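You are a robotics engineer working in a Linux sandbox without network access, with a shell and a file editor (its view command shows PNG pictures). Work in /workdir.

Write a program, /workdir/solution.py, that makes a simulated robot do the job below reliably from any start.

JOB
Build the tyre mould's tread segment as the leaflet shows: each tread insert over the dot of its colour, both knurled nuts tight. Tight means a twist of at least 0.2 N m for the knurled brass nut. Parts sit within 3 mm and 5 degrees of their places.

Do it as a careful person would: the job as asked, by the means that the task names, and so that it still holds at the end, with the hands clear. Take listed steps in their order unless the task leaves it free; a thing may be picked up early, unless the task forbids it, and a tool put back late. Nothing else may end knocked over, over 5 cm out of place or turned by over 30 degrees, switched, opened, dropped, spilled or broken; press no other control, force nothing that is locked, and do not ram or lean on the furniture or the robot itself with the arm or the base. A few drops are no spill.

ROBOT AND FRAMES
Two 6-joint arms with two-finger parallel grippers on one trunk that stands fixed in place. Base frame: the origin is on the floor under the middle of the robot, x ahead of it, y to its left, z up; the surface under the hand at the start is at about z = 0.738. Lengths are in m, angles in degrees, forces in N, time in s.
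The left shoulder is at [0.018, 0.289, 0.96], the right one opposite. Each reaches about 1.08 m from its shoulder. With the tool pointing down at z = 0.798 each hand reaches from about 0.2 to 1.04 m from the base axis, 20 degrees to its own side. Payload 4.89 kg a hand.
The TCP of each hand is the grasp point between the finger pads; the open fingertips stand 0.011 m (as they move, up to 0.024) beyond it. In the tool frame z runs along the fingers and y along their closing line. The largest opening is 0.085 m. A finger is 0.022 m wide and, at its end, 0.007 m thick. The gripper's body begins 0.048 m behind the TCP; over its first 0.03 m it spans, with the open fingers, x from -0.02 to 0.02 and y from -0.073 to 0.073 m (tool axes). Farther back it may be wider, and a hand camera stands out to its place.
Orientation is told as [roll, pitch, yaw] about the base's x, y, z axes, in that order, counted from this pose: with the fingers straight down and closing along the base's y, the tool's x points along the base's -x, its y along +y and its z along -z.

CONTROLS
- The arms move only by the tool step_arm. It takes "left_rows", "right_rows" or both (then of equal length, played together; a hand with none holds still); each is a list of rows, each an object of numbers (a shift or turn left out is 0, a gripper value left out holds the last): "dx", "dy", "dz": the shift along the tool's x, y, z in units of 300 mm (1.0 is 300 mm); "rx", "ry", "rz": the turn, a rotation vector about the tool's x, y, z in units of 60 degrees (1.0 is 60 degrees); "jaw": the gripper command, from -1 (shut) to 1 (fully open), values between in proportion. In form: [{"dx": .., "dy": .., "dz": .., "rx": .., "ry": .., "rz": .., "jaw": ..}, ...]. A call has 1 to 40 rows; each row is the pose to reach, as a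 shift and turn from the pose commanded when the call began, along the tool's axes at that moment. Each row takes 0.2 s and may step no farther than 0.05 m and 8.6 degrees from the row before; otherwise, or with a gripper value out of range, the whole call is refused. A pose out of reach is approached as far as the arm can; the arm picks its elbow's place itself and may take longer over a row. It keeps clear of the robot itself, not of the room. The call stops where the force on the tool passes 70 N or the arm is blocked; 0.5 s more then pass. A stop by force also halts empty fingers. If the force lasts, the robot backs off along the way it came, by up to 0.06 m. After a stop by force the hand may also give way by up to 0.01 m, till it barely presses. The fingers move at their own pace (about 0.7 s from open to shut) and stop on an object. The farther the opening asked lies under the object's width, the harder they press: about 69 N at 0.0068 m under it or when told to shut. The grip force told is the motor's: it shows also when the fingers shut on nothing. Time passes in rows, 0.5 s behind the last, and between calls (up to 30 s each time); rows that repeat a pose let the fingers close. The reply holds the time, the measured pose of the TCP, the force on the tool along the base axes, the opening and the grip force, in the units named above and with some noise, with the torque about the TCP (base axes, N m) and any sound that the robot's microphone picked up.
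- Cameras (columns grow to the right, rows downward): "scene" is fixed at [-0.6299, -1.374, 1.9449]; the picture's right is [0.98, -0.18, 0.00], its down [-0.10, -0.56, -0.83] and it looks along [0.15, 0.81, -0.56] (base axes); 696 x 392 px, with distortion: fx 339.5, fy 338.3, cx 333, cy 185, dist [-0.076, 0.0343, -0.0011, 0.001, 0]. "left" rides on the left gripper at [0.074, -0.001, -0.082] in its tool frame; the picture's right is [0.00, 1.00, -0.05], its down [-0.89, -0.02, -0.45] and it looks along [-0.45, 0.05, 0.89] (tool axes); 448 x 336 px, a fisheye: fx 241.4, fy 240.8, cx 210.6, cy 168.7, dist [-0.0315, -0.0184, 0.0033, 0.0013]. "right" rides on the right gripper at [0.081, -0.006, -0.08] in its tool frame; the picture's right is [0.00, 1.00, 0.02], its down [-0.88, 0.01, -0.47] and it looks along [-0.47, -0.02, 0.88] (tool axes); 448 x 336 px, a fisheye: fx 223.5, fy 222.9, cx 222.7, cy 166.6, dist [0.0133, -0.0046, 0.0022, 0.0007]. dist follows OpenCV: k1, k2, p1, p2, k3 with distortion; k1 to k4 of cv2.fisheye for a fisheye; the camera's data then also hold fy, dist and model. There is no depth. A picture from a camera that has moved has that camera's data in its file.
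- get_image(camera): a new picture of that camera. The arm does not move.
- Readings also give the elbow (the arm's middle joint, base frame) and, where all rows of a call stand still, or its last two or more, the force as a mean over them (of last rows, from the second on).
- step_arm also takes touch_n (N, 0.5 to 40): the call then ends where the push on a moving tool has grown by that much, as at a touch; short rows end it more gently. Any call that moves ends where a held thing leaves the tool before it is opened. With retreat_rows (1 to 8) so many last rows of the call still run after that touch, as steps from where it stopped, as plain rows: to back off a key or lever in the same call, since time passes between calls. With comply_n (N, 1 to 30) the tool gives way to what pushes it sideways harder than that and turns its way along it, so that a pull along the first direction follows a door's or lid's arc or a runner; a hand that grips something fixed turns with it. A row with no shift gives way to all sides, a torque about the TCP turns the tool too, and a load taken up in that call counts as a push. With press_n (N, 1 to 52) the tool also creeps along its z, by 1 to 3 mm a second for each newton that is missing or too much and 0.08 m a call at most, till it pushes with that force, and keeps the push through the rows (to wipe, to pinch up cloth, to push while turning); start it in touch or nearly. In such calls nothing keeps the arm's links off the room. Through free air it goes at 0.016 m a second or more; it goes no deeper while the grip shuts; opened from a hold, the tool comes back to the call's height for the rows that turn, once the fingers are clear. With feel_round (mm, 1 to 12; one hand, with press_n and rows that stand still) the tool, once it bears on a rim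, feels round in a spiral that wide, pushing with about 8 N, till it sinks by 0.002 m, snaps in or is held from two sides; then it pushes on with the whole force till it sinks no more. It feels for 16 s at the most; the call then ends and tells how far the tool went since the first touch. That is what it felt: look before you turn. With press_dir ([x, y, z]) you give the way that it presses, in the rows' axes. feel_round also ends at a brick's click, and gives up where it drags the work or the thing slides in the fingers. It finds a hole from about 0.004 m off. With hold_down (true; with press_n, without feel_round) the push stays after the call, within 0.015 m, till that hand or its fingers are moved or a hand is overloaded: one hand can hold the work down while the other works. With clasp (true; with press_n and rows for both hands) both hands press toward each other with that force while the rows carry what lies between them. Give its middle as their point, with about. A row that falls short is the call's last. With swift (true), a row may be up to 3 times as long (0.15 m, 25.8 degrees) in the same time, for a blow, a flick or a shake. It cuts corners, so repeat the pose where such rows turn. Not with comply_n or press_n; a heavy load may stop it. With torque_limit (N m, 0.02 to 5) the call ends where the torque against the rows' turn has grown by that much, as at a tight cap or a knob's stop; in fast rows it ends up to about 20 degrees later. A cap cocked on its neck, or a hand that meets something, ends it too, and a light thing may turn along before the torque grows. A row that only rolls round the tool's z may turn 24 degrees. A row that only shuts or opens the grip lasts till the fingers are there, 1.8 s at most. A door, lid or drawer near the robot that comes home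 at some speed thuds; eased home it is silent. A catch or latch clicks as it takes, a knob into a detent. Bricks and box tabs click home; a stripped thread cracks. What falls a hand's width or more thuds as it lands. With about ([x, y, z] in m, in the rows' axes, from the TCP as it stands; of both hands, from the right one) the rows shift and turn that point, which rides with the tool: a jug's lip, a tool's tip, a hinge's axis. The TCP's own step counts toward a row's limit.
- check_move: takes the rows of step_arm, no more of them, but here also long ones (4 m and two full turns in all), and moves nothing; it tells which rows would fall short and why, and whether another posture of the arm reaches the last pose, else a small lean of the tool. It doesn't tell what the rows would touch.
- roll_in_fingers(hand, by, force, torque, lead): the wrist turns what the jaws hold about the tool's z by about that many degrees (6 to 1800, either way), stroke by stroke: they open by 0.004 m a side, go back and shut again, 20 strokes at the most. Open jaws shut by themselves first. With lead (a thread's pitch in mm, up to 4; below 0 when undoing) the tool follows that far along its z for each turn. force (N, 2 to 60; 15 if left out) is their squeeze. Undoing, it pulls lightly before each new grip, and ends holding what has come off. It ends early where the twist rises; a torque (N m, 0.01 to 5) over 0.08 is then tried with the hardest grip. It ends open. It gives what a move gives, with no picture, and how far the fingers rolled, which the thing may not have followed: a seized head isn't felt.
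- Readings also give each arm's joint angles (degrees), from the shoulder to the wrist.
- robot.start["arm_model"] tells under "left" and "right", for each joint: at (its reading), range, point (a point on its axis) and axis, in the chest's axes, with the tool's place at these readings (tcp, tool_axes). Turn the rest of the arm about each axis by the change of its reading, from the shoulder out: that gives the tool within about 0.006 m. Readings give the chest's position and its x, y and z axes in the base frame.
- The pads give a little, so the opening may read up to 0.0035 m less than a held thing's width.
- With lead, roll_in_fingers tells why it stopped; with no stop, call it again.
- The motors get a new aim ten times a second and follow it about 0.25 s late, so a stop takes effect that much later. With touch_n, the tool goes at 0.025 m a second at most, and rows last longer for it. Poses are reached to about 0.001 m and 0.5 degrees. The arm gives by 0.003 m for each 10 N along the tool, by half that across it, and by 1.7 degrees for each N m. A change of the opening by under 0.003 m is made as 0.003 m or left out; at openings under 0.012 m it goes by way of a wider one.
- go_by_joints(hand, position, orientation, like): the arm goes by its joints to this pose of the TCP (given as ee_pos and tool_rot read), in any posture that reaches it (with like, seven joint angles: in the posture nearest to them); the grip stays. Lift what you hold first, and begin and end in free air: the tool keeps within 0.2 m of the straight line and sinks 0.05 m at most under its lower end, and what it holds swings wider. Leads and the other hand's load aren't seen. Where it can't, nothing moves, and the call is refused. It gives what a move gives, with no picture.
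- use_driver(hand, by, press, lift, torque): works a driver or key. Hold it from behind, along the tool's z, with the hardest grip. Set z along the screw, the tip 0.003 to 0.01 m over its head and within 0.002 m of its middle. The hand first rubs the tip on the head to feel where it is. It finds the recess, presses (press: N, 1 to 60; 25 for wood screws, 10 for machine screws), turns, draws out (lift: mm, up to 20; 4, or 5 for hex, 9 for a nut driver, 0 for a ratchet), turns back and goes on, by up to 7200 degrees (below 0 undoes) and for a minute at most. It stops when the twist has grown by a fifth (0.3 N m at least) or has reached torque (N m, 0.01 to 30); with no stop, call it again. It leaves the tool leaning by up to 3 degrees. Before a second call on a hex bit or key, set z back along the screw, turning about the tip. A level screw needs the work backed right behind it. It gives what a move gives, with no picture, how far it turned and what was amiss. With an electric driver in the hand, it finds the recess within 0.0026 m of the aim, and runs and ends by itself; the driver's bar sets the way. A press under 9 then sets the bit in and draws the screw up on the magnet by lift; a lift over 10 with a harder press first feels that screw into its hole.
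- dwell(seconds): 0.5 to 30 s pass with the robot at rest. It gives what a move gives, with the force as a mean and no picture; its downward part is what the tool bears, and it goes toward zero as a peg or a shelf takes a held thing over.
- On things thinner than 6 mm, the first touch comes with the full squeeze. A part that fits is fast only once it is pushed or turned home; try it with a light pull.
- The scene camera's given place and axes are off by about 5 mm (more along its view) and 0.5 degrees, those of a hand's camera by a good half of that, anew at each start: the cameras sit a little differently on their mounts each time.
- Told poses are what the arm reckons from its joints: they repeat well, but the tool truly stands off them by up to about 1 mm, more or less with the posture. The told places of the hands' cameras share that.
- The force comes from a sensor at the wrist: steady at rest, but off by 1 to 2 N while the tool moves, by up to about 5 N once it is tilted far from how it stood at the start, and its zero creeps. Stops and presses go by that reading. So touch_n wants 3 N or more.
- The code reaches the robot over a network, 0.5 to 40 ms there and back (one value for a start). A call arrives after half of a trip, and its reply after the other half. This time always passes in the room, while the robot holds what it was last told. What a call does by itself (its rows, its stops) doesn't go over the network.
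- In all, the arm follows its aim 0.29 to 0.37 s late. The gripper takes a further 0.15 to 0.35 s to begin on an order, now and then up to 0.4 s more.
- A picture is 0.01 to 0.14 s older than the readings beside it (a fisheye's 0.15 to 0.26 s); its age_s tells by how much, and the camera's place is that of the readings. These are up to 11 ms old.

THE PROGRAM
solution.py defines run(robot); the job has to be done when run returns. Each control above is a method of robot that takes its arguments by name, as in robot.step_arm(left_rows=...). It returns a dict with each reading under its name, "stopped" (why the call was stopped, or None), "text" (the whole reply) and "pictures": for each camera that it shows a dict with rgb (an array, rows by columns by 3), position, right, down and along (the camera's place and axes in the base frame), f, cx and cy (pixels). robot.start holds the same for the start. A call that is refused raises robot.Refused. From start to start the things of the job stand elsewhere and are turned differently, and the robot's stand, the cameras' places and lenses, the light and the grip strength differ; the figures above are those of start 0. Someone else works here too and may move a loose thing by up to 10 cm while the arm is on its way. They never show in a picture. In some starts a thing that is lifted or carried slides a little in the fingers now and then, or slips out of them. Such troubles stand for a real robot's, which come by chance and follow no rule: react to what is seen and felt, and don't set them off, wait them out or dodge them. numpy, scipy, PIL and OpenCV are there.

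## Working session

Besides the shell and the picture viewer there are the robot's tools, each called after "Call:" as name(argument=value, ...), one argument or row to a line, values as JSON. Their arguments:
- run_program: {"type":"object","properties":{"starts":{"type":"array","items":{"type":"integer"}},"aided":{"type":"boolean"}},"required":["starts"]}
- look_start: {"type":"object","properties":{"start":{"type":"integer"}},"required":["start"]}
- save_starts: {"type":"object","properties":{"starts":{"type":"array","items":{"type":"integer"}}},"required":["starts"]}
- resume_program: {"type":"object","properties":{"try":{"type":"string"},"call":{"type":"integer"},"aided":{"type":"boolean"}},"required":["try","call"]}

Start 0 reads:
time_s: 0.0
left_ee_pos: [0.6154, 0.1005, 0.9993]
left_tool_rot: [0.0, 0.0, 0.0]
left_ft_force: [0.0, 0.0, 0.0]
left_moment: [0.0, 0.0, 0.0]
left_opening: 0.0853
left_finger_force: 0.0
left_joint angles: [17.8, 21.0, 0.0, 86.1, 107.1, 90.0, 17.8]
left_elbow: [0.203, 0.3669, 1.3571]
right_ee_pos: [0.5726, -0.4161, 1.0606]
right_tool_rot: [0.0, 0.0, 0.0]
right_ft_force: [0.0, 0.0, 0.0]
right_moment: [0.0, 0.0, 0.0]
right_opening: 0.0853
right_finger_force: 0.0
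right_joint angles: [-14.7, 1.5, 0.0, 100.6, 102.1, 90.0, -14.7]
right_elbow: [0.0731, -0.416, 1.385]
chest position: [-0.0002, 0.0, 0.96]
chest axes: [[1.0, 0.0001, 0.0], [-0.0001, 1.0, 0.0], [0.0, 0.0, 1.0]]
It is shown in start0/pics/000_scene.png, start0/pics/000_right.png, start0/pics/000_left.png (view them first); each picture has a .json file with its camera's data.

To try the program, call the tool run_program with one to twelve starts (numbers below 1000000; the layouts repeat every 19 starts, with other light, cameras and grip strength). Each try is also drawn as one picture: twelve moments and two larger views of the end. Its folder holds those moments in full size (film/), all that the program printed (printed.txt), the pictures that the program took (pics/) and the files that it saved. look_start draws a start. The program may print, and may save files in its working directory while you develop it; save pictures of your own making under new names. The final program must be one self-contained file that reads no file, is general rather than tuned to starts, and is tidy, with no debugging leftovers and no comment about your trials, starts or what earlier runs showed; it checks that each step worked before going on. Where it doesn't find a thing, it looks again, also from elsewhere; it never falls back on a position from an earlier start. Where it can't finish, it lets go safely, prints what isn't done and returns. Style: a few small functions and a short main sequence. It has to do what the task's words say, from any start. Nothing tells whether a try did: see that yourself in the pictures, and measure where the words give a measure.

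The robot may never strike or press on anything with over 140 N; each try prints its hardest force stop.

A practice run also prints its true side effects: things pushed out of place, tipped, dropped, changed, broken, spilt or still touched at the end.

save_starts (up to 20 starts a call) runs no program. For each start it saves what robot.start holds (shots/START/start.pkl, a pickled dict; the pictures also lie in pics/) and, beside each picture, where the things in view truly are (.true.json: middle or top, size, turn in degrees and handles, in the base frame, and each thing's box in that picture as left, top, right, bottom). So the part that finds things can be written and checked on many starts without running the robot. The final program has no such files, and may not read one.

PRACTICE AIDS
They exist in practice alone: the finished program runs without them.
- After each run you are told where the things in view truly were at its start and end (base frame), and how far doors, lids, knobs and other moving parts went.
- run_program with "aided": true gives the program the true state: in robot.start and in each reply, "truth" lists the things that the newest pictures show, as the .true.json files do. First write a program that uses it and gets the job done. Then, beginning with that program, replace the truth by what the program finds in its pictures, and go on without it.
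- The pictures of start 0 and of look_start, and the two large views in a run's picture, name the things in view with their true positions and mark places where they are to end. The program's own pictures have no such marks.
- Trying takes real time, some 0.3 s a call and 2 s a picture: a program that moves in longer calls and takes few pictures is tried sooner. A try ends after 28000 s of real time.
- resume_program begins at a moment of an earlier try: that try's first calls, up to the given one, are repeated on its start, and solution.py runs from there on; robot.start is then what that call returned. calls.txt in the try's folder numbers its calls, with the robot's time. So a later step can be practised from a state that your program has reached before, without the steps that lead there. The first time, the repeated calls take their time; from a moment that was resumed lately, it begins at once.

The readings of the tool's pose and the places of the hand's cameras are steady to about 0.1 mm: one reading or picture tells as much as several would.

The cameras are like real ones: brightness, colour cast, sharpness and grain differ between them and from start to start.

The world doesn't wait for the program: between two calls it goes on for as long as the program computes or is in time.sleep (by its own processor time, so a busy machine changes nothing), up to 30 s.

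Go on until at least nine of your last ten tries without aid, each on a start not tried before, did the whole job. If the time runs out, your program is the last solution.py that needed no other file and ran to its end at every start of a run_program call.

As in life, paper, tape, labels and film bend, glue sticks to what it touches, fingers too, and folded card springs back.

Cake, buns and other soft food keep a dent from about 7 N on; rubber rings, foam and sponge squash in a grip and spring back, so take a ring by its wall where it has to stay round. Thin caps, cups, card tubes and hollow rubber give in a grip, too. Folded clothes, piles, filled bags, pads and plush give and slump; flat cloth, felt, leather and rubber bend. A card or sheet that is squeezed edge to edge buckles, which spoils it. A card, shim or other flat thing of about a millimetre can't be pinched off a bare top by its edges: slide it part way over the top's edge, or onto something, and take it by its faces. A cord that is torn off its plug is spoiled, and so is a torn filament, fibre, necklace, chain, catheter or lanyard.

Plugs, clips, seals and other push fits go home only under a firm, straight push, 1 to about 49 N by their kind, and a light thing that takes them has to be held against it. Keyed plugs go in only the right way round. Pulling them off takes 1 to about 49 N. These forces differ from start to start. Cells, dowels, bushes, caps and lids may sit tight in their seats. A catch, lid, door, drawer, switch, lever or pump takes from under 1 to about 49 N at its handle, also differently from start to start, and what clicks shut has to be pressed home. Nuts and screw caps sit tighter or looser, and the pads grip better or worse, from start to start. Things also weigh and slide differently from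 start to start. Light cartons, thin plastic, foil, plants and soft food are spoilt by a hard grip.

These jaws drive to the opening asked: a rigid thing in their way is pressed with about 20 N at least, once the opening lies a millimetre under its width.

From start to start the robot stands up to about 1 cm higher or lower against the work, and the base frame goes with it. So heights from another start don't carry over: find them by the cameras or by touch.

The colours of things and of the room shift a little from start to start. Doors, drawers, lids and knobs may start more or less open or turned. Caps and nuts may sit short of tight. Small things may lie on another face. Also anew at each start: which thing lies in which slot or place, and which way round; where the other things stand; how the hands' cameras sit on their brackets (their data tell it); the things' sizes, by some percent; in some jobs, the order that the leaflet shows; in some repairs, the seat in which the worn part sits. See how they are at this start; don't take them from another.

```bash
cd /workdir; ls -laR . | head -50; cat start0/pics/*.json; nproc; python3 -c "import cv2,scipy,numpy;print(cv2.__version__,scipy.__version__,numpy.__version__)"
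```

```text
.:
total 16
drwxr-xr-x  4 agent agent 4096 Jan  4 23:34 .
drwxr-xr-x 22 root  root  4096 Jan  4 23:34 ..
drwxr-xr-x  2 agent agent 4096 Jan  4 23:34 pics
drwxr-xr-x  3 agent agent 4096 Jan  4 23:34 start0

./pics:
total 8
drwxr-xr-x 2 agent agent 4096 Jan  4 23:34 .
drwxr-xr-x 4 agent agent 4096 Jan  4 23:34 ..

./start0:
total 12
drwxr-xr-x 3 agent agent 4096 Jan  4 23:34 .
drwxr-xr-x 4 agent agent 4096 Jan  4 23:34 ..
drwxr-xr-x 2 agent agent 4096 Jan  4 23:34 pics

./start0/pics:
total 976
drwxr-xr-x 2 agent agent   4096 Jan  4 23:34 .
drwxr-xr-x 3 agent agent   4096 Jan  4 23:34 ..
-rw-r--r-- 1 agent agent    273 Jan  1  1970 000_left.json
-rw-r--r-- 1 agent agent 273840 Jan  1  1970 000_left.png
-rw-r--r-- 1 agent agent    276 Jan  1  1970 000_right.json
-rw-r--r-- 1 agent agent 238622 Jan  1  1970 000_right.png
-rw-r--r-- 1 agent agent    276 Jan  1  1970 000_scene.json
-rw-r--r-- 1 agent agent 461079 Jan  1  1970 000_scene.png
{"position": [0.5394, 0.1, 1.0823], "right": [-0.0044, 0.9985, 0.0549], "down": [0.8947, -0.0206, 0.4461], "along": [0.4466, 0.0511, -0.8933], "f": 241.4, "cx": 210.6, "cy": 168.7, "fy": 240.8, "dist": [-0.0315, -0.0184, 0.0033, 0.0013], "model": "fisheye", "age_s": 0.187}{"position": [0.4909, -0.4236, 1.1412], "right": [-0.0016, 0.9998, -0.0203], "down": [0.8813, 0.011, 0.4725], "along": [0.4726, -0.0172, -0.8811], "f": 223.5, "cx": 222.7, "cy": 166.6, "fy": 222.9, "dist": [0.0133, -0.0046, 0.0022, 0.0007], "model": "fisheye", "age_s": 0.205}{"position": [-0.6299, -1.374, 1.9449], "right": [0.9837, -0.1798, 0.0], "down": [-0.1014, -0.5551, -0.8256], "along": [0.1484, 0.8121, -0.5643], "f": 339.5, "cx": 333.0, "cy": 185.0, "fy": 338.3, "dist": [-0.076, 0.0343, -0.0011, 0.001, 0], "model": "radial", "age_s": 0.037}2
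4.12.0 1.16.1 2.3.5
```

View /workdir/start0/pics/000_scene.png

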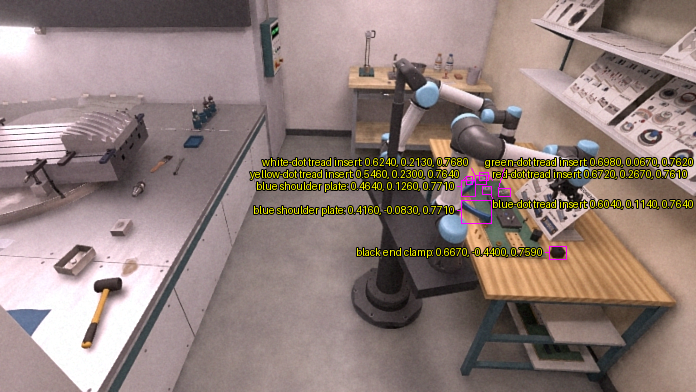

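View /workdir/start0/pics/000_right.png

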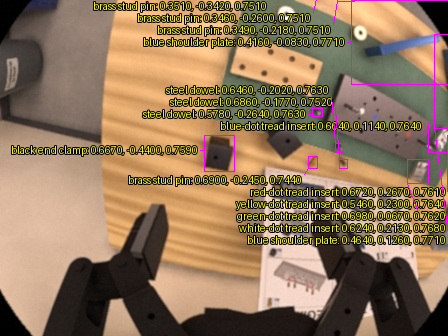

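View /workdir/start0/pics/000_left.png

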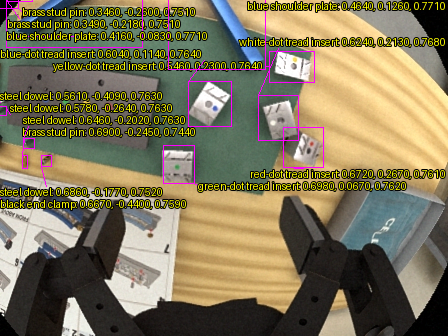

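Call:
save_starts(
  starts=[0,1,2,3,4,5,6,7,8,9,10,11,12,13,14,15,16,17,18],
)

```text
shots/0: start.pkl, pics/000_scene.true.json, pics/000_right.true.json, pics/000_left.true.json
shots/1: start.pkl, pics/000_scene.true.json, pics/000_right.true.json, pics/000_left.true.json
shots/2: start.pkl, pics/000_scene.true.json, pics/000_right.true.json, pics/000_left.true.json
shots/3: start.pkl, pics/000_scene.true.json, pics/000_right.true.json, pics/000_left.true.json
shots/4: start.pkl, pics/000_scene.true.json, pics/000_right.true.json, pics/000_left.true.json
shots/5: start.pkl, pics/000_scene.true.json, pics/000_right.true.json, pics/000_left.true.json
shots/6: start.pkl, pics/000_scene.true.json, pics/000_right.true.json, pics/000_left.true.json
shots/7: start.pkl, pics/000_scene.true.json, pics/000_right.true.json, pics/000_left.true.json
shots/8: start.pkl, pics/000_scene.true.json, pics/000_right.true.json, pics/000_left.true.json
shots/9: start.pkl, pics/000_scene.true.json, pics/000_right.true.json, pics/000_left.true.json
shots/10: start.pkl, pics/000_scene.true.json, pics/000_right.true.json, pics/000_left.true.json
shots/11: start.pkl, pics/000_scene.true.json, pics/000_right.true.json, pics/000_left.true.json
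shots/12: start.pkl, pics/000_scene.true.json, pics/000_right.true.json, pics/000_left.true.json
shots/13: start.pkl, pics/000_scene.true.json, pics/000_right.true.json, pics/000_left.true.json
shots/14: start.pkl, pics/000_scene.true.json, pics/000_right.true.json, pics/000_left.true.json
shots/15: start.pkl, pics/000_scene.true.json, pics/000_right.true.json, pics/000_left.true.json
shots/16: start.pkl, pics/000_scene.true.json, pics/000_right.true.json, pics/000_left.true.json
shots/17: start.pkl, pics/000_scene.true.json, pics/000_right.true.json, pics/000_left.true.json
shots/18: start.pkl, pics/000_scene.true.json, pics/000_right.true.json, pics/000_left.true.json
```

```bash
cd /workdir; ls shots/0/pics; cat shots/0/pics/000_right.true.json; echo; python3 -c "
import pickle
s=pickle.load(open('shots/0/start.pkl','rb'))
for k,v in s.items():
    if k!='pictures': print(k,':',v)
for k,v in s['pictures'].items(): print(k,{a:(b if a!='rgb' else b.shape) for a,b in v.items()})
"
```

```text
000_left.json
000_left.png
000_left.true.json
000_right.json
000_right.png
000_right.true.json
000_scene.json
000_scene.png
000_scene.true.json
{"time_s": 0.0, "things": [{"name": "red-dot tread insert", "centre": [0.672, 0.267, 0.761], "size": [0.04, 0.051, 0.036], "yaw": 155.0, "tilt": 13, "foot_top_z": [0.738, 0.785], "box": [450, 156, 465, 174]}, {"name": "brass stud pin", "centre": [0.69, -0.245, 0.744], "size": [0.011, 0.011, 0.026], "yaw": -114.0, "tilt": 86, "foot_top_z": [0.736, 0.751], "box": [308, 156, 317, 168]}, {"name": "yellow-dot tread insert", "centre": [0.546, 0.23, 0.764], "size": [0.03, 0.051, 0.029], "yaw": 171.0, "tilt": 0, "foot_top_z": [0.75, 0.778], "box": [457, 114, 475, 132]}, {"name": "brass stud pin", "centre": [0.351, -0.342, 0.751], "size": [0.011, 0.011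, 0.026], "yaw": 167.0, "tilt": 0, "foot_top_z": [0.738, 0.764], "box": [273, -23, 285, -12]}, {"name": "green-dot tread insert", "centre": [0.698, 0.067, 0.762], "size": [0.044, 0.051, 0.025], "yaw": 85.0, "tilt": 0, "foot_top_z": [0.75, 0.774], "box": [407, 159, 428, 183]}, {"name": "blue-dot tread insert", "centre": [0.604, 0.114, 0.764], "size": [0.034, 0.051, 0.029], "yaw": 58.0, "tilt": 0, "foot_top_z": [0.75, 0.779], "box": [428, 123, 451, 152]}, {"name": "brass stud pin", "centre": [0.346, -0.26, 0.751], "size": [0.011, 0.011, 0.026], "yaw": -104.0, "tilt": 0, "foot_top_z": [0.738, 0.764], "box": [317, -19, 332, -6]}, {"name": "white-dot tread insert", "centre": [0.624, 0.213, 0.768], "size": [0.036, 0.051, 0.036], "yaw": 111.0, "tilt": 0, "foot_top_z": [0.75, 0.785], "box": [447, 135, 466, 160]}, {"name": "brass stud pin", "centre": [0.349, -0.218, 0.751], "size": [0.011, 0.011, 0.026], "yaw": 91.0, "tilt": 0, "foot_top_z": [0.738, 0.764], "box": [337, -13, 354, 1]}, {"name": "steel dowel", "centre": [0.686, -0.177, 0.752], "size": [0.01, 0.01, 0.027], "yaw": 43.0, "tilt": 0, "foot_top_z": [0.738, 0.765], "box": [339, 159, 347, 168]}, {"name": "steel dowel", "centre": [0.561, -0.409, 0.763], "size": [0.01, 0.01, 0.027], "yaw": -8.0, "tilt": 0, "foot_top_z": [0.75, 0.776]}, {"name": "steel dowel", "centre": [0.646, -0.202, 0.763], "size": [0.01, 0.01, 0.027], "yaw": -145.0, "tilt": 0, "foot_top_z": [0.75, 0.776], "box": [335, 143, 343, 152]}, {"name": "steel dowel", "centre": [0.578, -0.264, 0.763], "size": [0.01, 0.01, 0.027], "yaw": 138.0, "tilt": 0, "foot_top_z": [0.75, 0.776], "box": [312, 108, 322, 116]}, {"name": "blue shoulder plate", "centre": [0.464, 0.126, 0.771], "size": [0.187, 0.017, 0.048], "yaw": 28.0, "tilt": 7, "foot_top_z": [0.738, 0.804], "box":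 [434, 34, 476, 128]}, {"name": "black end clamp", "centre": [0.667, -0.44, 0.759], "size": [0.046, 0.05, 0.042], "yaw": -101.0, "tilt": 0, "foot_top_z": [0.738, 0.781], "box": [204, 135, 234, 171]}, {"name": "blue shoulder plate", "centre": [0.416, -0.083, 0.771], "size": [0.187, 0.017, 0.048], "yaw": -68.0, "tilt": 9, "foot_top_z": [0.738, 0.804], "box": [351, 0, 451, 84]}]}
stopped : None
text : time_s: 0.0
left_ee_pos: [0.6154, 0.1005, 0.9993]
left_tool_rot: [0.0, 0.0, 0.0]
left_ft_force: [0.0, 0.0, 0.0]
left_moment: [0.0, 0.0, 0.0]
left_opening: 0.0853
left_finger_force: 0.0
left_joint angles: [17.8, 21.0, 0.0, 86.1, 107.1, 90.0, 17.8]
left_elbow: [0.203, 0.3669, 1.3571]
right_ee_pos: [0.5726, -0.4161, 1.0606]
right_tool_rot: [0.0, 0.0, 0.0]
right_ft_force: [0.0, 0.0, 0.0]
right_moment: [0.0, 0.0, 0.0]
right_opening: 0.0853
right_finger_force: 0.0
right_joint angles: [-14.7, 1.5, 0.0, 100.6, 102.1, 90.0, -14.7]
right_elbow: [0.0731, -0.416, 1.385]
chest position: [-0.0002, 0.0, 0.96]
chest axes: [[1.0, 0.0001, 0.0], [-0.0001, 1.0, 0.0], [0.0, 0.0, 1.0]]
time_s : 0.0
left_ee_pos : [0.6154, 0.1005, 0.9993]
left_tool_rot : [0.0, 0.0, 0.0]
left_ft_force : [0.0, 0.0, 0.0]
left_moment : [0.0, 0.0, 0.0]
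left_opening : 0.0853
left_finger_force : 0.0
left_joint angles : [17.8, 21.0, 0.0, 86.1, 107.1, 90.0, 17.8]
left_elbow : [0.203, 0.3669, 1.3571]
right_ee_pos : [0.5726, -0.4161, 1.0606]
right_tool_rot : [0.0, 0.0, 0.0]
right_ft_force : [0.0, 0.0, 0.0]
right_moment : [0.0, 0.0, 0.0]
right_opening : 0.0853
right_finger_force : 0.0
right_joint angles : [-14.7, 1.5, 0.0, 100.6, 102.1, 90.0, -14.7]
right_elbow : [0.0731, -0.416, 1.385]
chest position : [-0.0002, 0.0, 0.96]
chest axes : [[1.0, 0.0001, 0.0], [-0.0001, 1.0, 0.0], [0.0, 0.0, 1.0]]
arm_model : {'left': {'at': [17.85, 20.98, 0.0, 86.14, 107.11, 89.98, 17.84], 'range': [[-170.0, 170.0], [-95.0, 112.0], [0.0, 0.0], [2.0, 164.0], [-66.0, 273.0], [-170.0, 170.0], [-175.0, 175.0]], 'point': [[0.06, 0.42, 0.0], [0.0177, 0.2886, 0.0], [0.0177, 0.2886, 0.0], [0.2027, 0.3667, 0.3968], [0.5593, 0.2519, 0.2814], [0.5204, 0.131, 0.2814], [0.6155, 0.1003, 0.1814]], 'axis': [[0.0, 0.0, -1.0], [0.3065, 0.9519, 0.0], [0.0, 0.0, 0.0], [0.3065, 0.9519, 0.0], [-0.3065, -0.9519, 0.0], [0.9519, -0.3065, -0.0003], [0.0004, 0.0002, 1.0]], 'slides': [False, False, False, False, False, False, False], 'tcp': [0.6155, 0.1003, 0.0393], 'tool_axes': [[-1.0, 0.0002, 0.0004], [0.0002, 1.0, -0.0002], [-0.0004, -0.0002, -1.0]]}, 'right': {'at': [-14.75, 1.55, 0.0, 100.56, 102.11, 89.98, -14.72], 'range': [[-170.0, 170.0], [-95.0, 112.0], [0.0, 0.0], [2.0, 164.0], [-66.0, 273.0], [-170.0, 170.0], [-175.0, 175.0]], 'point': [[0.06, -0.42, 0.0], [0.0951, -0.2865, 0.0], [0.0951, -0.2865, 0.0], [0.0729, -0.4162, 0.4248], [0.4435, -0.5137, 0.3426], [0.4759, -0.3909, 0.3426], [0.5726, -0.4163, 0.2426]], 'axis': [[0.0, 0.0, 1.0], [0.2546, 0.9671, 0.0], [0.0, 0.0, 0.0], [0.2546, 0.9671, 0.0], [-0.2546, -0.9671, 0.0], [-0.9671, 0.2546, 0.0], [0.0001, 0.0004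, -1.0]], 'slides': [False, False, False, False, False, False, False], 'tcp': [0.5726, -0.4163, 0.1005], 'tool_axes': [[-1.0, 0.0005, -0.0001], [0.0005, 1.0, 0.0004], [0.0001, 0.0004, -1.0]]}}
scene {'position': array([-0.6299, -1.374 ,  1.9449]), 'right': array([ 0.9837, -0.1798,  0.    ]), 'down': array([-0.1014, -0.5551, -0.8256]), 'along': array([ 0.1484,  0.8121, -0.5643]), 'f': 339.5, 'cx': 333.0, 'cy': 185.0, 'fy': 338.3, 'dist': array([-0.076 ,  0.0343, -0.0011,  0.001 ,  0.    ]), 'model': 'radial', 'age_s': 0.037, 'rgb': (392, 696, 3)}
right {'position': array([ 0.4909, -0.4236,  1.1412]), 'right': array([-0.0016,  0.9998, -0.0203]), 'down': array([0.8813, 0.011 , 0.4725]), 'along': array([ 0.4726, -0.0172, -0.8811]), 'f': 223.5, 'cx': 222.7, 'cy': 166.6, 'fy': 222.9, 'dist': array([ 0.0133, -0.0046,  0.0022,  0.0007]), 'model': 'fisheye', 'age_s': 0.205, 'rgb': (336, 448, 3)}
left {'position': array([0.5394, 0.1   , 1.0823]), 'right': array([-0.0044,  0.9985,  0.0549]), 'down': array([ 0.8947, -0.0206,  0.4461]), 'along': array([ 0.4466,  0.0511, -0.8933]), 'f': 241.4, 'cx': 210.6, 'cy': 168.7, 'fy': 240.8, 'dist': array([-0.0315, -0.0184,  0.0033,  0.0013]), 'model': 'fisheye', 'age_s': 0.187, 'rgb': (336, 448, 3)}
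```

```bash
cd /workdir; mkdir -p v; cat > mont.py <<'E'
import pickle,sys,numpy as np,cv2
def load(i): return pickle.load(open(f'shots/{i}/start.pkl','rb'))
if __name__=='__main__':
  for g in range(0,19,4):
    rows=[]
    for i in range(g,min(g+4,19)):
        p=load(i)['pictures']
        sc=cv2.resize(p['scene']['rgb'],(597,336))
        r=np.hstack([p['right']['rgb'],p['left']['rgb'],sc]).copy()
        cv2.putText(r,str(i),(5,25),0,1,(255,255,0),2)
        rows.append(r)
    cv2.imwrite(f'v/m{g}.png',np.vstack(rows)[...,::-1])
E
python3 mont.py
```

```text
(no output)
```

View /workdir/v/m0.png

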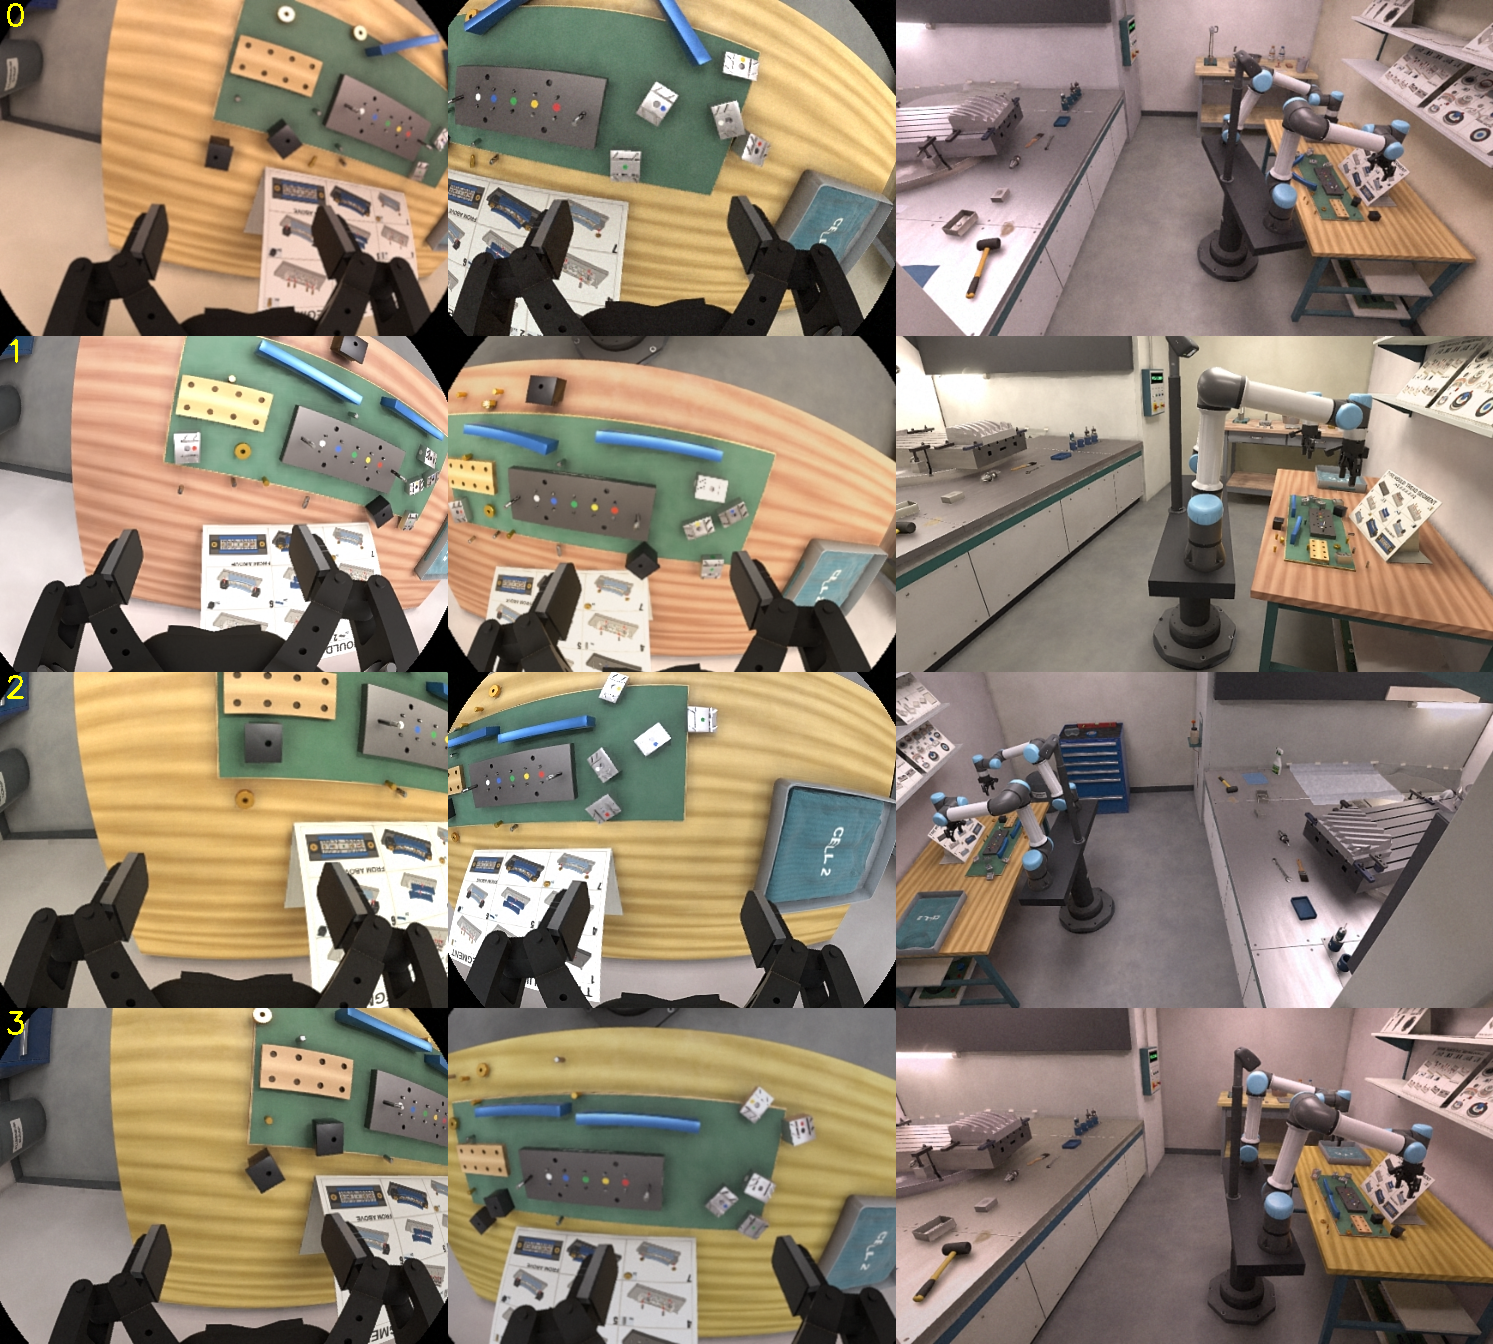

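```bash
cd /workdir; cat > things.py <<'E'
import json,sys
def things(i):
    d={}
    for c in ['scene','left','right']:
        for t in json.load(open(f'shots/{i}/pics/000_{c}.true.json'))['things']:
            t.pop('box',None)
            d[(t['name'],tuple(t.get('centre',t.get('top',[]))))]=t
    return [d[k] for k in sorted(d)]
if __name__=='__main__':
  for i in map(int,sys.argv[1:]):
    print('---',i)
    for t in things(i): print(*[f'{v}' for k,v in t.items()])
E
python3 things.py 1 2 3 4; python3 -c "
from things import *
import collections
ks=set()
for i in range(19):
    print(i,dict(collections.Counter(t['name'].split()[-1] for t in things(i))))
    for t in things(i): ks|=set(t)
print(ks)"
```

```text
--- 1
black end clamp [0.399, -0.034, 0.757] [0.048, 0.052, 0.044] 162.0 0 [0.735, 0.779]
blue shoulder plate [0.462, -0.119, 0.771] [0.195, 0.018, 0.05] 68.0 0 [0.747, 0.796]
blue shoulder plate [0.513, 0.154, 0.771] [0.195, 0.018, 0.05] 77.0 0 [0.747, 0.796]
blue-dot tread insert [0.654, 0.284, 0.762] [0.036, 0.054, 0.031] -154.0 0 [0.747, 0.777]
brass stud pin [0.345, -0.253, 0.748] [0.012, 0.012, 0.027] -98.0 0 [0.735, 0.761]
brass stud pin [0.372, -0.145, 0.748] [0.012, 0.012, 0.027] 161.0 0 [0.735, 0.761]
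brass stud pin [0.48, -0.252, 0.76] [0.012, 0.012, 0.027] 148.0 0 [0.747, 0.773]
brass stud pin [0.668, -0.19, 0.76] [0.012, 0.012, 0.027] -82.0 0 [0.747, 0.773]
green-dot tread insert [0.785, 0.247, 0.759] [0.046, 0.054, 0.026] -95.0 0 [0.747, 0.772]
red-dot tread insert [0.596, -0.33, 0.765] [0.042, 0.054, 0.037] 87.0 0 [0.747, 0.784]
steel dowel [0.53, -0.02, 0.76] [0.01, 0.01, 0.028] 98.0 0 [0.747, 0.774]
steel dowel [0.675, -0.25, 0.749] [0.01, 0.01, 0.028] -85.0 0 [0.735, 0.762]
steel dowel [0.686, -0.353, 0.749] [0.01, 0.01, 0.028] -110.0 0 [0.735, 0.762]
steel dowel [0.729, -0.09, 0.739] [0.01, 0.01, 0.028] 79.0 90 [0.733, 0.746]
white-dot tread insert [0.596, 0.238, 0.765] [0.038, 0.054, 0.037] -14.0 0 [0.747, 0.784]
yellow-dot tread insert [0.677, 0.217, 0.761] [0.032, 0.054, 0.03] -163.0 0 [0.747, 0.776]
--- 2
black end clamp [0.475, -0.352, 0.766] [0.046, 0.05, 0.043] 145.0 0 [0.745, 0.787]
blue shoulder plate [0.464, -0.182, 0.769] [0.188, 0.017, 0.048] 91.0 0 [0.745, 0.793]
blue shoulder plate [0.477, 0.041, 0.769] [0.188, 0.017, 0.048] 94.0 0 [0.745, 0.793]
blue-dot tread insert [0.5, 0.239, 0.76] [0.034, 0.052, 0.029] 41.0 0 [0.745, 0.774]
brass stud pin [0.401, -0.16, 0.746] [0.011, 0.011, 0.026] 173.0 0 [0.733, 0.759]
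brass stud pin [0.403, -0.37, 0.746] [0.011, 0.011, 0.026] 166.0 0 [0.733, 0.759]
brass stud pin [0.43, -0.202, 0.758] [0.011, 0.011, 0.026] -138.0 0 [0.745, 0.771]
brass stud pin [0.67, -0.107, 0.758] [0.011, 0.011, 0.026] -174.0 0 [0.745, 0.771]
green-dot tread insert [0.458, 0.318, 0.752] [0.044, 0.052, 0.025] -174.0 15 [0.733, 0.771]
red-dot tread insert [0.626, 0.16, 0.763] [0.04, 0.052, 0.036] 35.0 0 [0.745, 0.781]
steel dowel [0.41, -0.302, 0.747] [0.01, 0.01, 0.027] 82.0 0 [0.733, 0.76]
steel dowel [0.434, -0.23, 0.758] [0.01, 0.01, 0.027] 82.0 0 [0.745, 0.772]
steel dowel [0.495, -0.249, 0.758] [0.01, 0.01, 0.027] 57.0 0 [0.745, 0.772]
steel dowel [0.683, -0.069, 0.747] [0.01, 0.01, 0.027] -134.0 0 [0.733, 0.76]
white-dot tread insert [0.546, 0.159, 0.763] [0.036, 0.052, 0.036] 126.0 0 [0.745, 0.781]
yellow-dot tread insert [0.409, 0.168, 0.759] [0.031, 0.052, 0.029] 69.0 0 [0.745, 0.774]
--- 3
black end clamp [0.647, -0.214, 0.777] [0.045, 0.049, 0.042] 94.0 0 [0.756, 0.798]
blue shoulder plate [0.462, -0.09, 0.78] [0.184, 0.017, 0.047] 82.0 0 [0.756, 0.803]
blue shoulder plate [0.503, 0.117, 0.78] [0.184, 0.017, 0.047] -98.0 0 [0.756, 0.803]
blue-dot tread insert [0.657, 0.248, 0.771] [0.034, 0.051, 0.029] 47.0 0 [0.756, 0.785]
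brass stud pin [0.375, -0.243, 0.758] [0.011, 0.011, 0.025] 141.0 0 [0.745, 0.77]
brass stud pin [0.43, -0.206, 0.769] [0.011, 0.011, 0.025] 135.0 0 [0.756, 0.781]
brass stud pin [0.455, 0.019, 0.769] [0.011, 0.011, 0.025] 38.0 0 [0.756, 0.781]
brass stud pin [0.62, -0.304, 0.769] [0.011, 0.011, 0.025] -104.0 0 [0.756, 0.781]
green-dot tread insert [0.72, 0.314, 0.768] [0.043, 0.051, 0.024] 147.0 0 [0.756, 0.78]
red-dot tread insert [0.528, 0.383, 0.769] [0.039, 0.051, 0.035] -170.0 13 [0.745, 0.793]
steel dowel [0.359, -0.289, 0.758] [0.009, 0.009, 0.026] -47.0 0 [0.745, 0.771]
steel dowel [0.392, -0.009, 0.758] [0.009, 0.009, 0.026] 50.0 0 [0.745, 0.771]
steel dowel [0.498, -0.248, 0.769] [0.009, 0.009, 0.026] -137.0 0 [0.756, 0.782]
steel dowel [0.694, -0.072, 0.769] [0.009, 0.009, 0.026] -49.0 0 [0.756, 0.782]
white-dot tread insert [0.629, 0.315, 0.774] [0.036, 0.051, 0.035] -30.0 0 [0.756, 0.791]
yellow-dot tread insert [0.488, 0.301, 0.77] [0.03, 0.051, 0.028] -128.0 0 [0.756, 0.784]
--- 4
black end clamp [0.53, 0.195, 0.773] [0.046, 0.05, 0.043] -59.0 0 [0.751, 0.795]
blue shoulder plate [0.428, -0.16, 0.776] [0.19, 0.017, 0.048] 77.0 0 [0.751, 0.8]
blue shoulder plate [0.431, 0.054, 0.776] [0.19, 0.017, 0.048] 83.0 0 [0.751, 0.8]
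blue-dot tread insert [0.498, 0.129, 0.766] [0.035, 0.052, 0.03] 93.0 0 [0.751, 0.781]
brass stud pin [0.356, -0.359, 0.753] [0.012, 0.012, 0.026] 141.0 0 [0.74, 0.766]
brass stud pin [0.377, -0.333, 0.753] [0.012, 0.012, 0.026] -159.0 0 [0.74, 0.766]
brass stud pin [0.406, -0.279, 0.765] [0.012, 0.012, 0.026] -175.0 0 [0.751, 0.778]
brass stud pin [0.604, -0.266, 0.765] [0.012, 0.012, 0.026] 20.0 0 [0.751, 0.778]
green-dot tread insert [0.486, 0.301, 0.76] [0.044, 0.052, 0.025] -41.0 13 [0.74, 0.78]
red-dot tread insert [0.649, -0.245, 0.77] [0.041, 0.052, 0.036] 163.0 0 [0.751, 0.788]
steel dowel [0.485, -0.268, 0.765] [0.01, 0.01, 0.027] 17.0 0 [0.751, 0.779]
steel dowel [0.629, -0.132, 0.765] [0.01, 0.01, 0.027] -5.0 0 [0.751, 0.779]
steel dowel [0.653, -0.377, 0.765] [0.01, 0.01, 0.027] 35.0 0 [0.751, 0.779]
steel dowel [0.669, -0.206, 0.753] [0.01, 0.01, 0.027] -46.0 0 [0.74, 0.767]
white-dot tread insert [0.666, 0.144, 0.77] [0.037, 0.052, 0.036] -90.0 0 [0.751, 0.788]
yellow-dot tread insert [0.468, 0.232, 0.766] [0.031, 0.052, 0.029] 137.0 0 [0.751, 0.78]
0 {'clamp': 1, 'plate': 2, 'insert': 5, 'pin': 4, 'dowel': 4}
1 {'clamp': 1, 'plate': 2, 'insert': 5, 'pin': 4, 'dowel': 4}
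2 {'clamp': 1, 'plate': 2, 'insert': 5, 'pin': 4, 'dowel': 4}
3 {'clamp': 1, 'plate': 2, 'insert': 5, 'pin': 4, 'dowel': 4}
4 {'clamp': 1, 'plate': 2, 'insert': 5, 'pin': 4, 'dowel': 4}
5 {'clamp': 1, 'plate': 2, 'insert': 5, 'pin': 4, 'dowel': 4}
6 {'clamp': 1, 'plate': 2, 'insert': 5, 'pin': 4, 'dowel': 4}
7 {'clamp': 1, 'plate': 2, 'insert': 5, 'pin': 4, 'dowel': 4}
8 {'clamp': 1, 'plate': 2, 'insert': 5, 'pin': 4, 'dowel': 4}
9 {'clamp': 1, 'plate': 2, 'insert': 5, 'pin': 4, 'dowel': 4}
10 {'clamp': 1, 'plate': 2, 'insert': 5, 'pin': 4, 'dowel': 4}
11 {'clamp': 1, 'plate': 2, 'insert': 5, 'pin': 4, 'dowel': 4}
12 {'clamp': 1, 'plate': 2, 'insert': 5, 'pin': 4, 'dowel': 4}
13 {'clamp': 1, 'plate': 2, 'insert': 5, 'pin': 4, 'dowel': 4}
14 {'clamp': 1, 'plate': 2, 'insert': 5, 'pin': 4, 'dowel': 4}
15 {'clamp': 1, 'plate': 2, 'insert': 5, 'pin': 4, 'dowel': 4}
16 {'clamp': 2, 'plate': 2, 'insert': 5, 'pin': 4, 'dowel': 3}
17 {'clamp': 2, 'plate': 2, 'insert': 5, 'pin': 3, 'dowel': 4}
18 {'clamp': 1, 'plate': 2, 'insert': 5, 'pin': 4, 'dowel': 4}
{'yaw', 'name', 'centre', 'tilt', 'foot_top_z', 'size'}
```

View /workdir/v/m4.png

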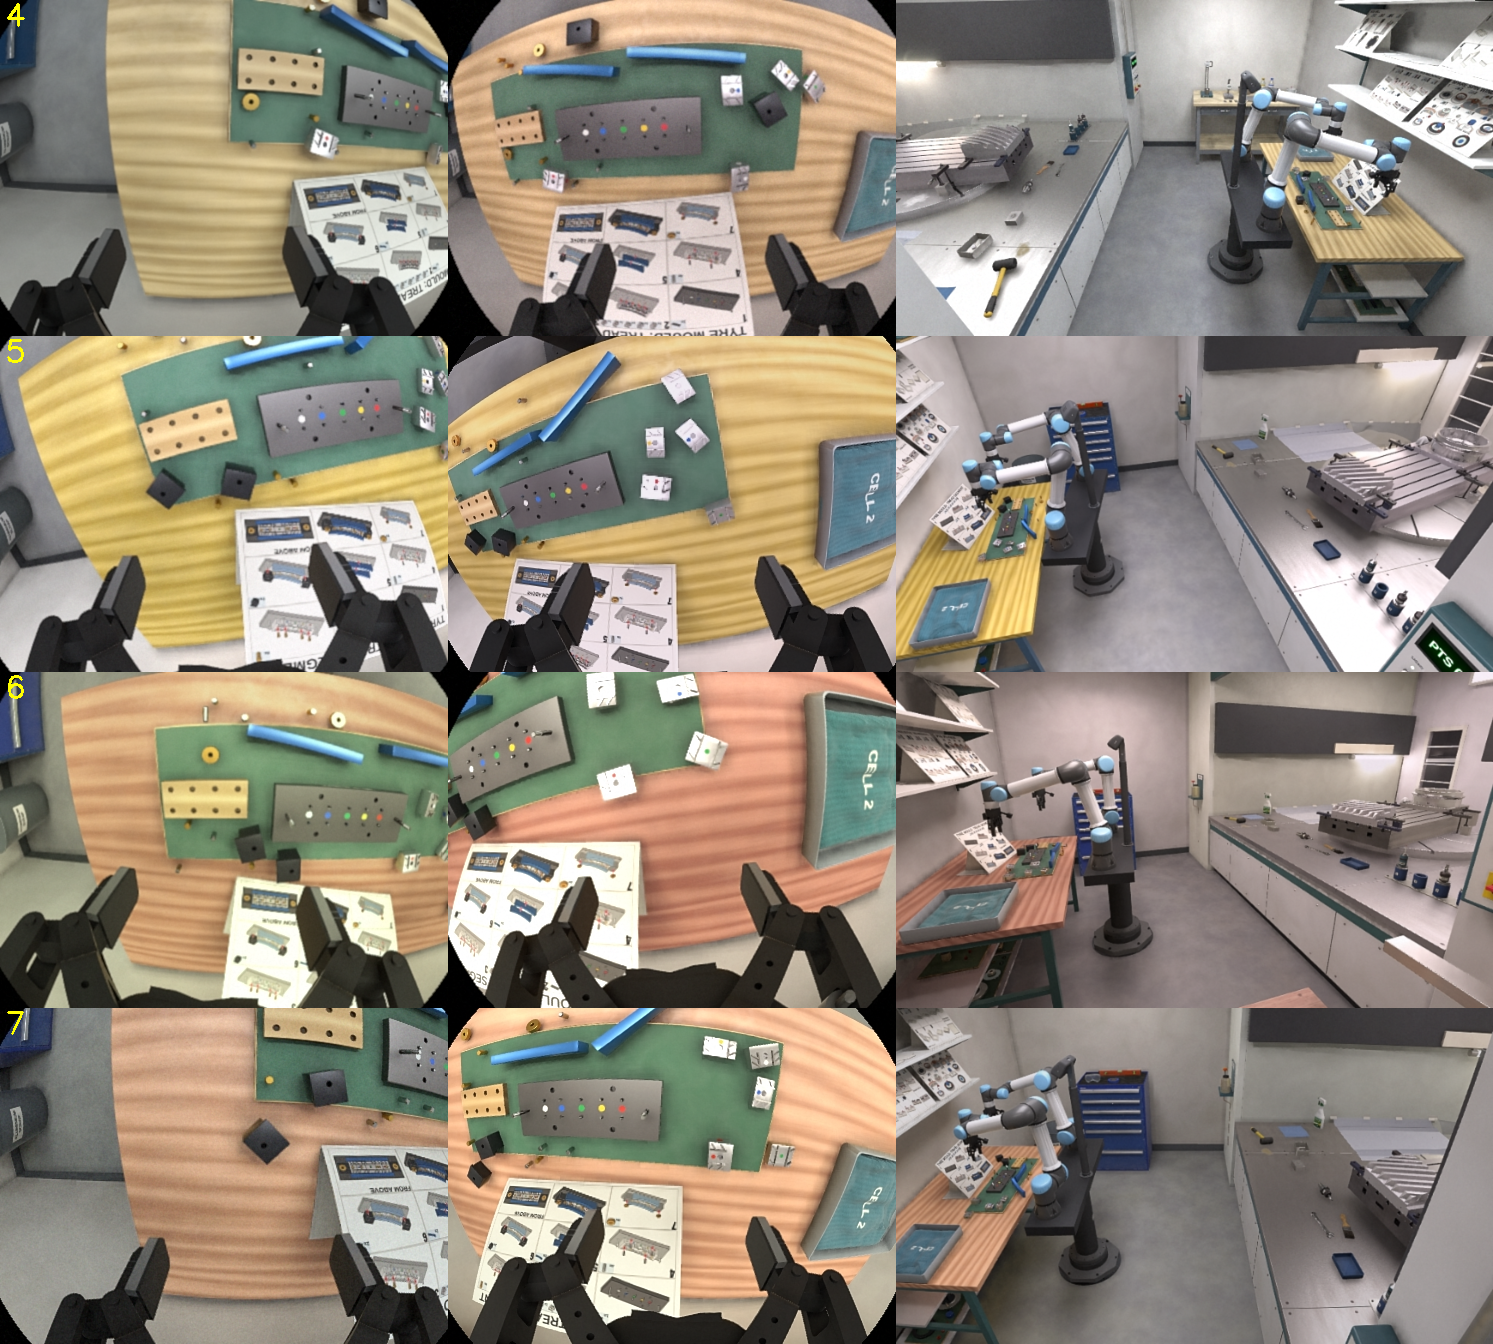

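```bash
cd /workdir; mkdir -p dev; cat > dev/base.py <<'E'
import numpy as np, cv2, pickle, time
from scipy.spatial.transform import Rotation as Rot
DOWN = np.diag([-1.0, 1.0, -1.0])
def rot(roll=0,pitch=0,yaw=0):
    return Rot.from_euler('xyz',[roll,pitch,yaw],degrees=True).as_matrix()@DOWN
def cam_R(p): return np.stack([p['right'],p['down'],p['along']],1)
def project(p,X):
    X=np.asarray(X,float)
    c=(X-p['position'])@cam_R(p)
    if p['model']=='fisheye':
        r=np.hypot(c[...,0],c[...,1])+1e-12
        t=np.arctan2(r,c[...,2]); k=p['dist']; t2=t*t
        d=t*(1+t2*(k[0]+t2*(k[1]+t2*(k[2]+t2*k[3]))))/r
        return np.stack([p['f']*c[...,0]*d+p['cx'],p['fy']*c[...,1]*d+p['cy']],-1)
    x=c[...,0]/c[...,2];y=c[...,1]/c[...,2];k=p['dist'];r2=x*x+y*y
    d=1+k[0]*r2+k[1]*r2**2+k[4]*r2**3
    return np.stack([p['f']*(x*d+2*k[2]*x*y+k[3]*(r2+2*x*x))+p['cx'],p['fy']*(y*d+k[2]*(r2+2*y*y)+2*k[3]*x*y)+p['cy']],-1)
def rays(p,uv):
    uv=np.asarray(uv,float)
    x=(uv[...,0]-p['cx'])/p['f'];y=(uv[...,1]-p['cy'])/p['fy']
    d=np.hypot(x,y)+1e-12;t=d.copy();k=p['dist']
    for _ in range(8):
        t2=t*t;t=d/(1+t2*(k[0]+t2*(k[1]+t2*(k[2]+t2*k[3]))))
    s=np.sin(t)/d
    return np.stack([x*s,y*s,np.cos(t)],-1)@cam_R(p).T
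def hit(p,uv,z):
    r=rays(p,uv); return p['position']+r*((z-p['position'][2])/r[...,2])[...,None]
class Arm:
    def __init__(s,robot,hand):
        s.r=robot;s.h=hand;s.last=robot.start
    def pose(s):
        return np.array(s.last[s.h+'_ee_pos']),rot(*s.last[s.h+'_tool_rot'])
    def rows(s,p,R,jaw=None,step=0.045,n=None):
        p0,R0=s.pose()
        d=R0.T@(np.array(p)-p0); w=Rot.from_matrix(R0.T@R).as_rotvec(degrees=True)
        n=n or int(max(1,np.ceil(np.linalg.norm(d)/step),np.ceil(np.linalg.norm(w)/8.2)))
        rows=[]
        for i in range(1,n+1):
            a=d*i/n/0.3;b=w*i/n/60
            row=dict(dx=a[0],dy=a[1],dz=a[2],rx=b[0],ry=b[1],rz=b[2])
            if jaw is not None: row['jaw']=jaw/0.0425-1
            rows.append({k:float(v) for k,v in row.items()})
        return rows
    def go(s,p,R=None,jaw=None,step=0.045,n=None,**kw):
        if R is None: R=s.pose()[1]
        s.last=s.r.step_arm(**{s.h+'_rows':s.rows(p,R,jaw,step,n)},**kw)
        if s.last['stopped']: print('stopped',s.last['stopped'])
        return s.last
    def pic(s):
        return s.r.get_image(camera=s.h)['pictures'][s.h]
E
python3 -c "
import sys;sys.path.insert(0,'dev')
from base import *
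from mont import load
s=load(0);L=s['pictures']['left'];R=s['pictures']['right']
print(hit(L,[180,201],.745),hit(R,[270,167],.745))
print('plate',hit(L,[[160,79],[149,148],[5,65],[0,130],[30,97],[109,107]],.765))
print('mat',hit(L,[[311,52],[262,194]],.75),hit(R,[[214,119]],.75))
"
```

```text
[0.76782517 0.06791923 0.745     ] [ 0.7031361  -0.33514326  0.745     ]
plate [[ 0.5656836   0.05160237  0.765     ]
 [ 0.66293323  0.03002174  0.765     ]
 [ 0.49598313 -0.22676713  0.765     ]
 [ 0.6101483  -0.26667886  0.765     ]
 [ 0.56464673 -0.16794733  0.765     ]
 [ 0.59899392 -0.02327835  0.765     ]]
mat [[0.51843786 0.26464836 0.75      ]
 [0.75533996 0.20604796 0.75      ]] [[ 0.60298431 -0.4471263   0.75      ]]
```

```bash
cd /workdir; cat dev/base.py > solution.py; cat >> solution.py <<'E'
def run(robot):
    L=Arm(robot,'left');R=Arm(robot,'right');P=[]
    def snap(a): P.append(a.pic())
    L.go([0.58,-0.08,1.02],rot(0,-20,-9));snap(L)
    print(L.last['text'], L.last.keys(), L.last['pictures'].keys())
    for y in (0.12,0,-0.12):
        c,s=np.cos(np.radians(-9)),np.sin(np.radians(-9))
        for (x,z) in ((-0.04,0.84),(0.0,0.915),(0.05,0.99)):
            L.go([0.735+c*x-s*y,-0.133+s*x+c*y,z],rot(0,-35,-9));snap(L)
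    L.go([0.58,-0.08,0.95],rot(0,0,-9));snap(L)
    for y in (-0.16,-0.08,0.0):
        L.go([0.60+0.16*y,y,0.84],rot(0,10,-9));snap(L)
    L.go([0.604,0.114,0.83],rot(0,0,-32));snap(L)
    L.go([0.604,0.114,0.83],rot(0,0,58));snap(L)
    L.go([0.624,0.213,0.83],rot(0,0,21));snap(L)
    L.go([0.464,0.126,0.86],rot(0,0,-62));snap(L)
    L.go([0.5,0.3,1.0],rot(0,0,0));snap(L)
    R.go([0.667,-0.44,0.83],rot(0,0,-10));snap(R)
    R.go([0.667,-0.44,0.83],rot(0,0,80));snap(R)
    R.go([0.63,-0.22,0.83],rot(0,0,0));snap(R)
    R.go([0.5,-0.33,0.83],rot(0,0,0));snap(R)
    R.go([0.37,-0.26,0.83],rot(0,0,0));snap(R)
    R.go([0.40,-0.2,0.95],rot(0,0,0));snap(R)
    pickle.dump(P,open('P.pkl','wb'))
E
```

```text
(no output)
```

Call:
run_program(
  starts=[0],
  aided=true,
)

```text
start 0: the program ran to its end; ended at 44 s after 50 calls; force stops 0; side effects: none; picture: runs/002_start0/film.png
truly, at the start (base frame, m): red-dot tread insert middle [0.672, 0.267, 0.761], turned 155.0 degrees; brass stud pin middle [0.69, -0.245, 0.744], turned -114.0 degrees; yellow-dot tread insert middle [0.546, 0.23, 0.764], turned 171.0 degrees; brass stud pin middle [0.351, -0.342, 0.751], turned 167.0 degrees; green-dot tread insert middle [0.698, 0.067, 0.762], turned 85.0 degrees; blue-dot tread insert middle [0.604, 0.114, 0.764], turned 58.0 degrees; brass stud pin middle [0.346, -0.26, 0.751], turned -104.0 degrees; white-dot tread insert middle [0.624, 0.213, 0.768], turned 111.0 degrees; brass stud pin middle [0.349, -0.218, 0.751], turned 91.0 degrees; steel dowel middle [0.686, -0.177, 0.752], turned 43.0 degrees; steel dowel middle [0.561, -0.409, 0.763], turned -8.0 degrees; steel dowel middle [0.646, -0.202, 0.763], turned -145.0 degrees; steel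 dowel middle [0.578, -0.264, 0.763], turned 138.0 degrees; blue shoulder plate middle [0.464, 0.126, 0.771], turned 28.0 degrees; black end clamp middle [0.667, -0.44, 0.759], turned -101.0 degrees; blue shoulder plate middle [0.416, -0.083, 0.771], turned -68.0 degrees
truly, at the end (base frame, m): red-dot tread insert middle [0.672, 0.267, 0.761], turned 155.0 degrees; brass stud pin middle [0.69, -0.245, 0.744], turned -114.0 degrees; yellow-dot tread insert middle [0.546, 0.23, 0.764], turned 171.0 degrees; brass stud pin middle [0.351, -0.342, 0.751], turned 167.0 degrees; green-dot tread insert middle [0.698, 0.067, 0.762], turned 85.0 degrees; blue-dot tread insert middle [0.604, 0.114, 0.764], turned 58.0 degrees; brass stud pin middle [0.346, -0.26, 0.751], turned -104.0 degrees; white-dot tread insert middle [0.624, 0.213, 0.768], turned 111.0 degrees; brass stud pin middle [0.349, -0.218, 0.751], turned 91.0 degrees; steel dowel middle [0.686, -0.177, 0.752], turned 43.0 degrees; steel dowel middle [0.561, -0.409, 0.763], turned -8.0 degrees; steel dowel middle [0.646, -0.202, 0.763], turned -145.0 degrees; steel dowel middle [0.578, -0.264, 0.763], turned 138.0 degrees; blue shoulder plate middle [0.464, 0.126, 0.771], turned 28.0 degrees; black end clamp middle [0.667, -0.44, 0.759], turned -101.0 degrees; blue shoulder plate middle [0.416, -0.083, 0.771], turned -68.0 degrees
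time_s: 2.5
left_ee_pos: [0.5807, -0.0801, 1.0197]
left_tool_rot: [0.0, -20.0, -8.9]
left_ft_force: [-0.2, -0.6, -2.2]
left_moment: [0.06, -0.11, 0.05]
left_opening: 0.0853
left_finger_force: 0.1
left_joint angles: [36.2, 24.6, 0.0, 84.7, 127.3, 99.0, 25.8]
left_elbow: [0.1991, 0.31, 1.346]
right_ee_pos: [0.5726, -0.416, 1.0606]
right_tool_rot: [0.0, 0.0, 0.0]
right_ft_force: [-0.4, 0.0, 0.4]
right_moment: [-0.01, -0.06, 0.0]
right_opening: 0.0853
right_finger_force: 0.1
right_joint angles: [-14.7, 1.6, 0.0, 100.6, 102.1, 90.0, -14.7]
right_elbow: [0.0731, -0.416, 1.385]
left joints allow a turn about the tool's z of: [200.0, -150.0]
chest position: [-0.0002, 0.0, 0.96]
chest axes: [[1.0, 0.0, 0.0], [0.0, 1.0, 0.0], [0.0, 0.0, 1.0]] dict_keys(['stopped', 'text', 'time_s', 'left_ee_pos', 'left_tool_rot', 'left_ft_force', 'left_moment', 'left_opening', 'left_finger_force', 'left_joint angles', 'left_elbow', 'right_ee_pos', 'right_tool_rot', 'right_ft_force', 'right_moment', 'right_opening', 'right_finger_force', 'right_joint angles', 'right_elbow', "left joints allow a turn about the tool's z of", 'chest position', 'chest axes', 'truth', 'pictures']) dict_keys([])
```

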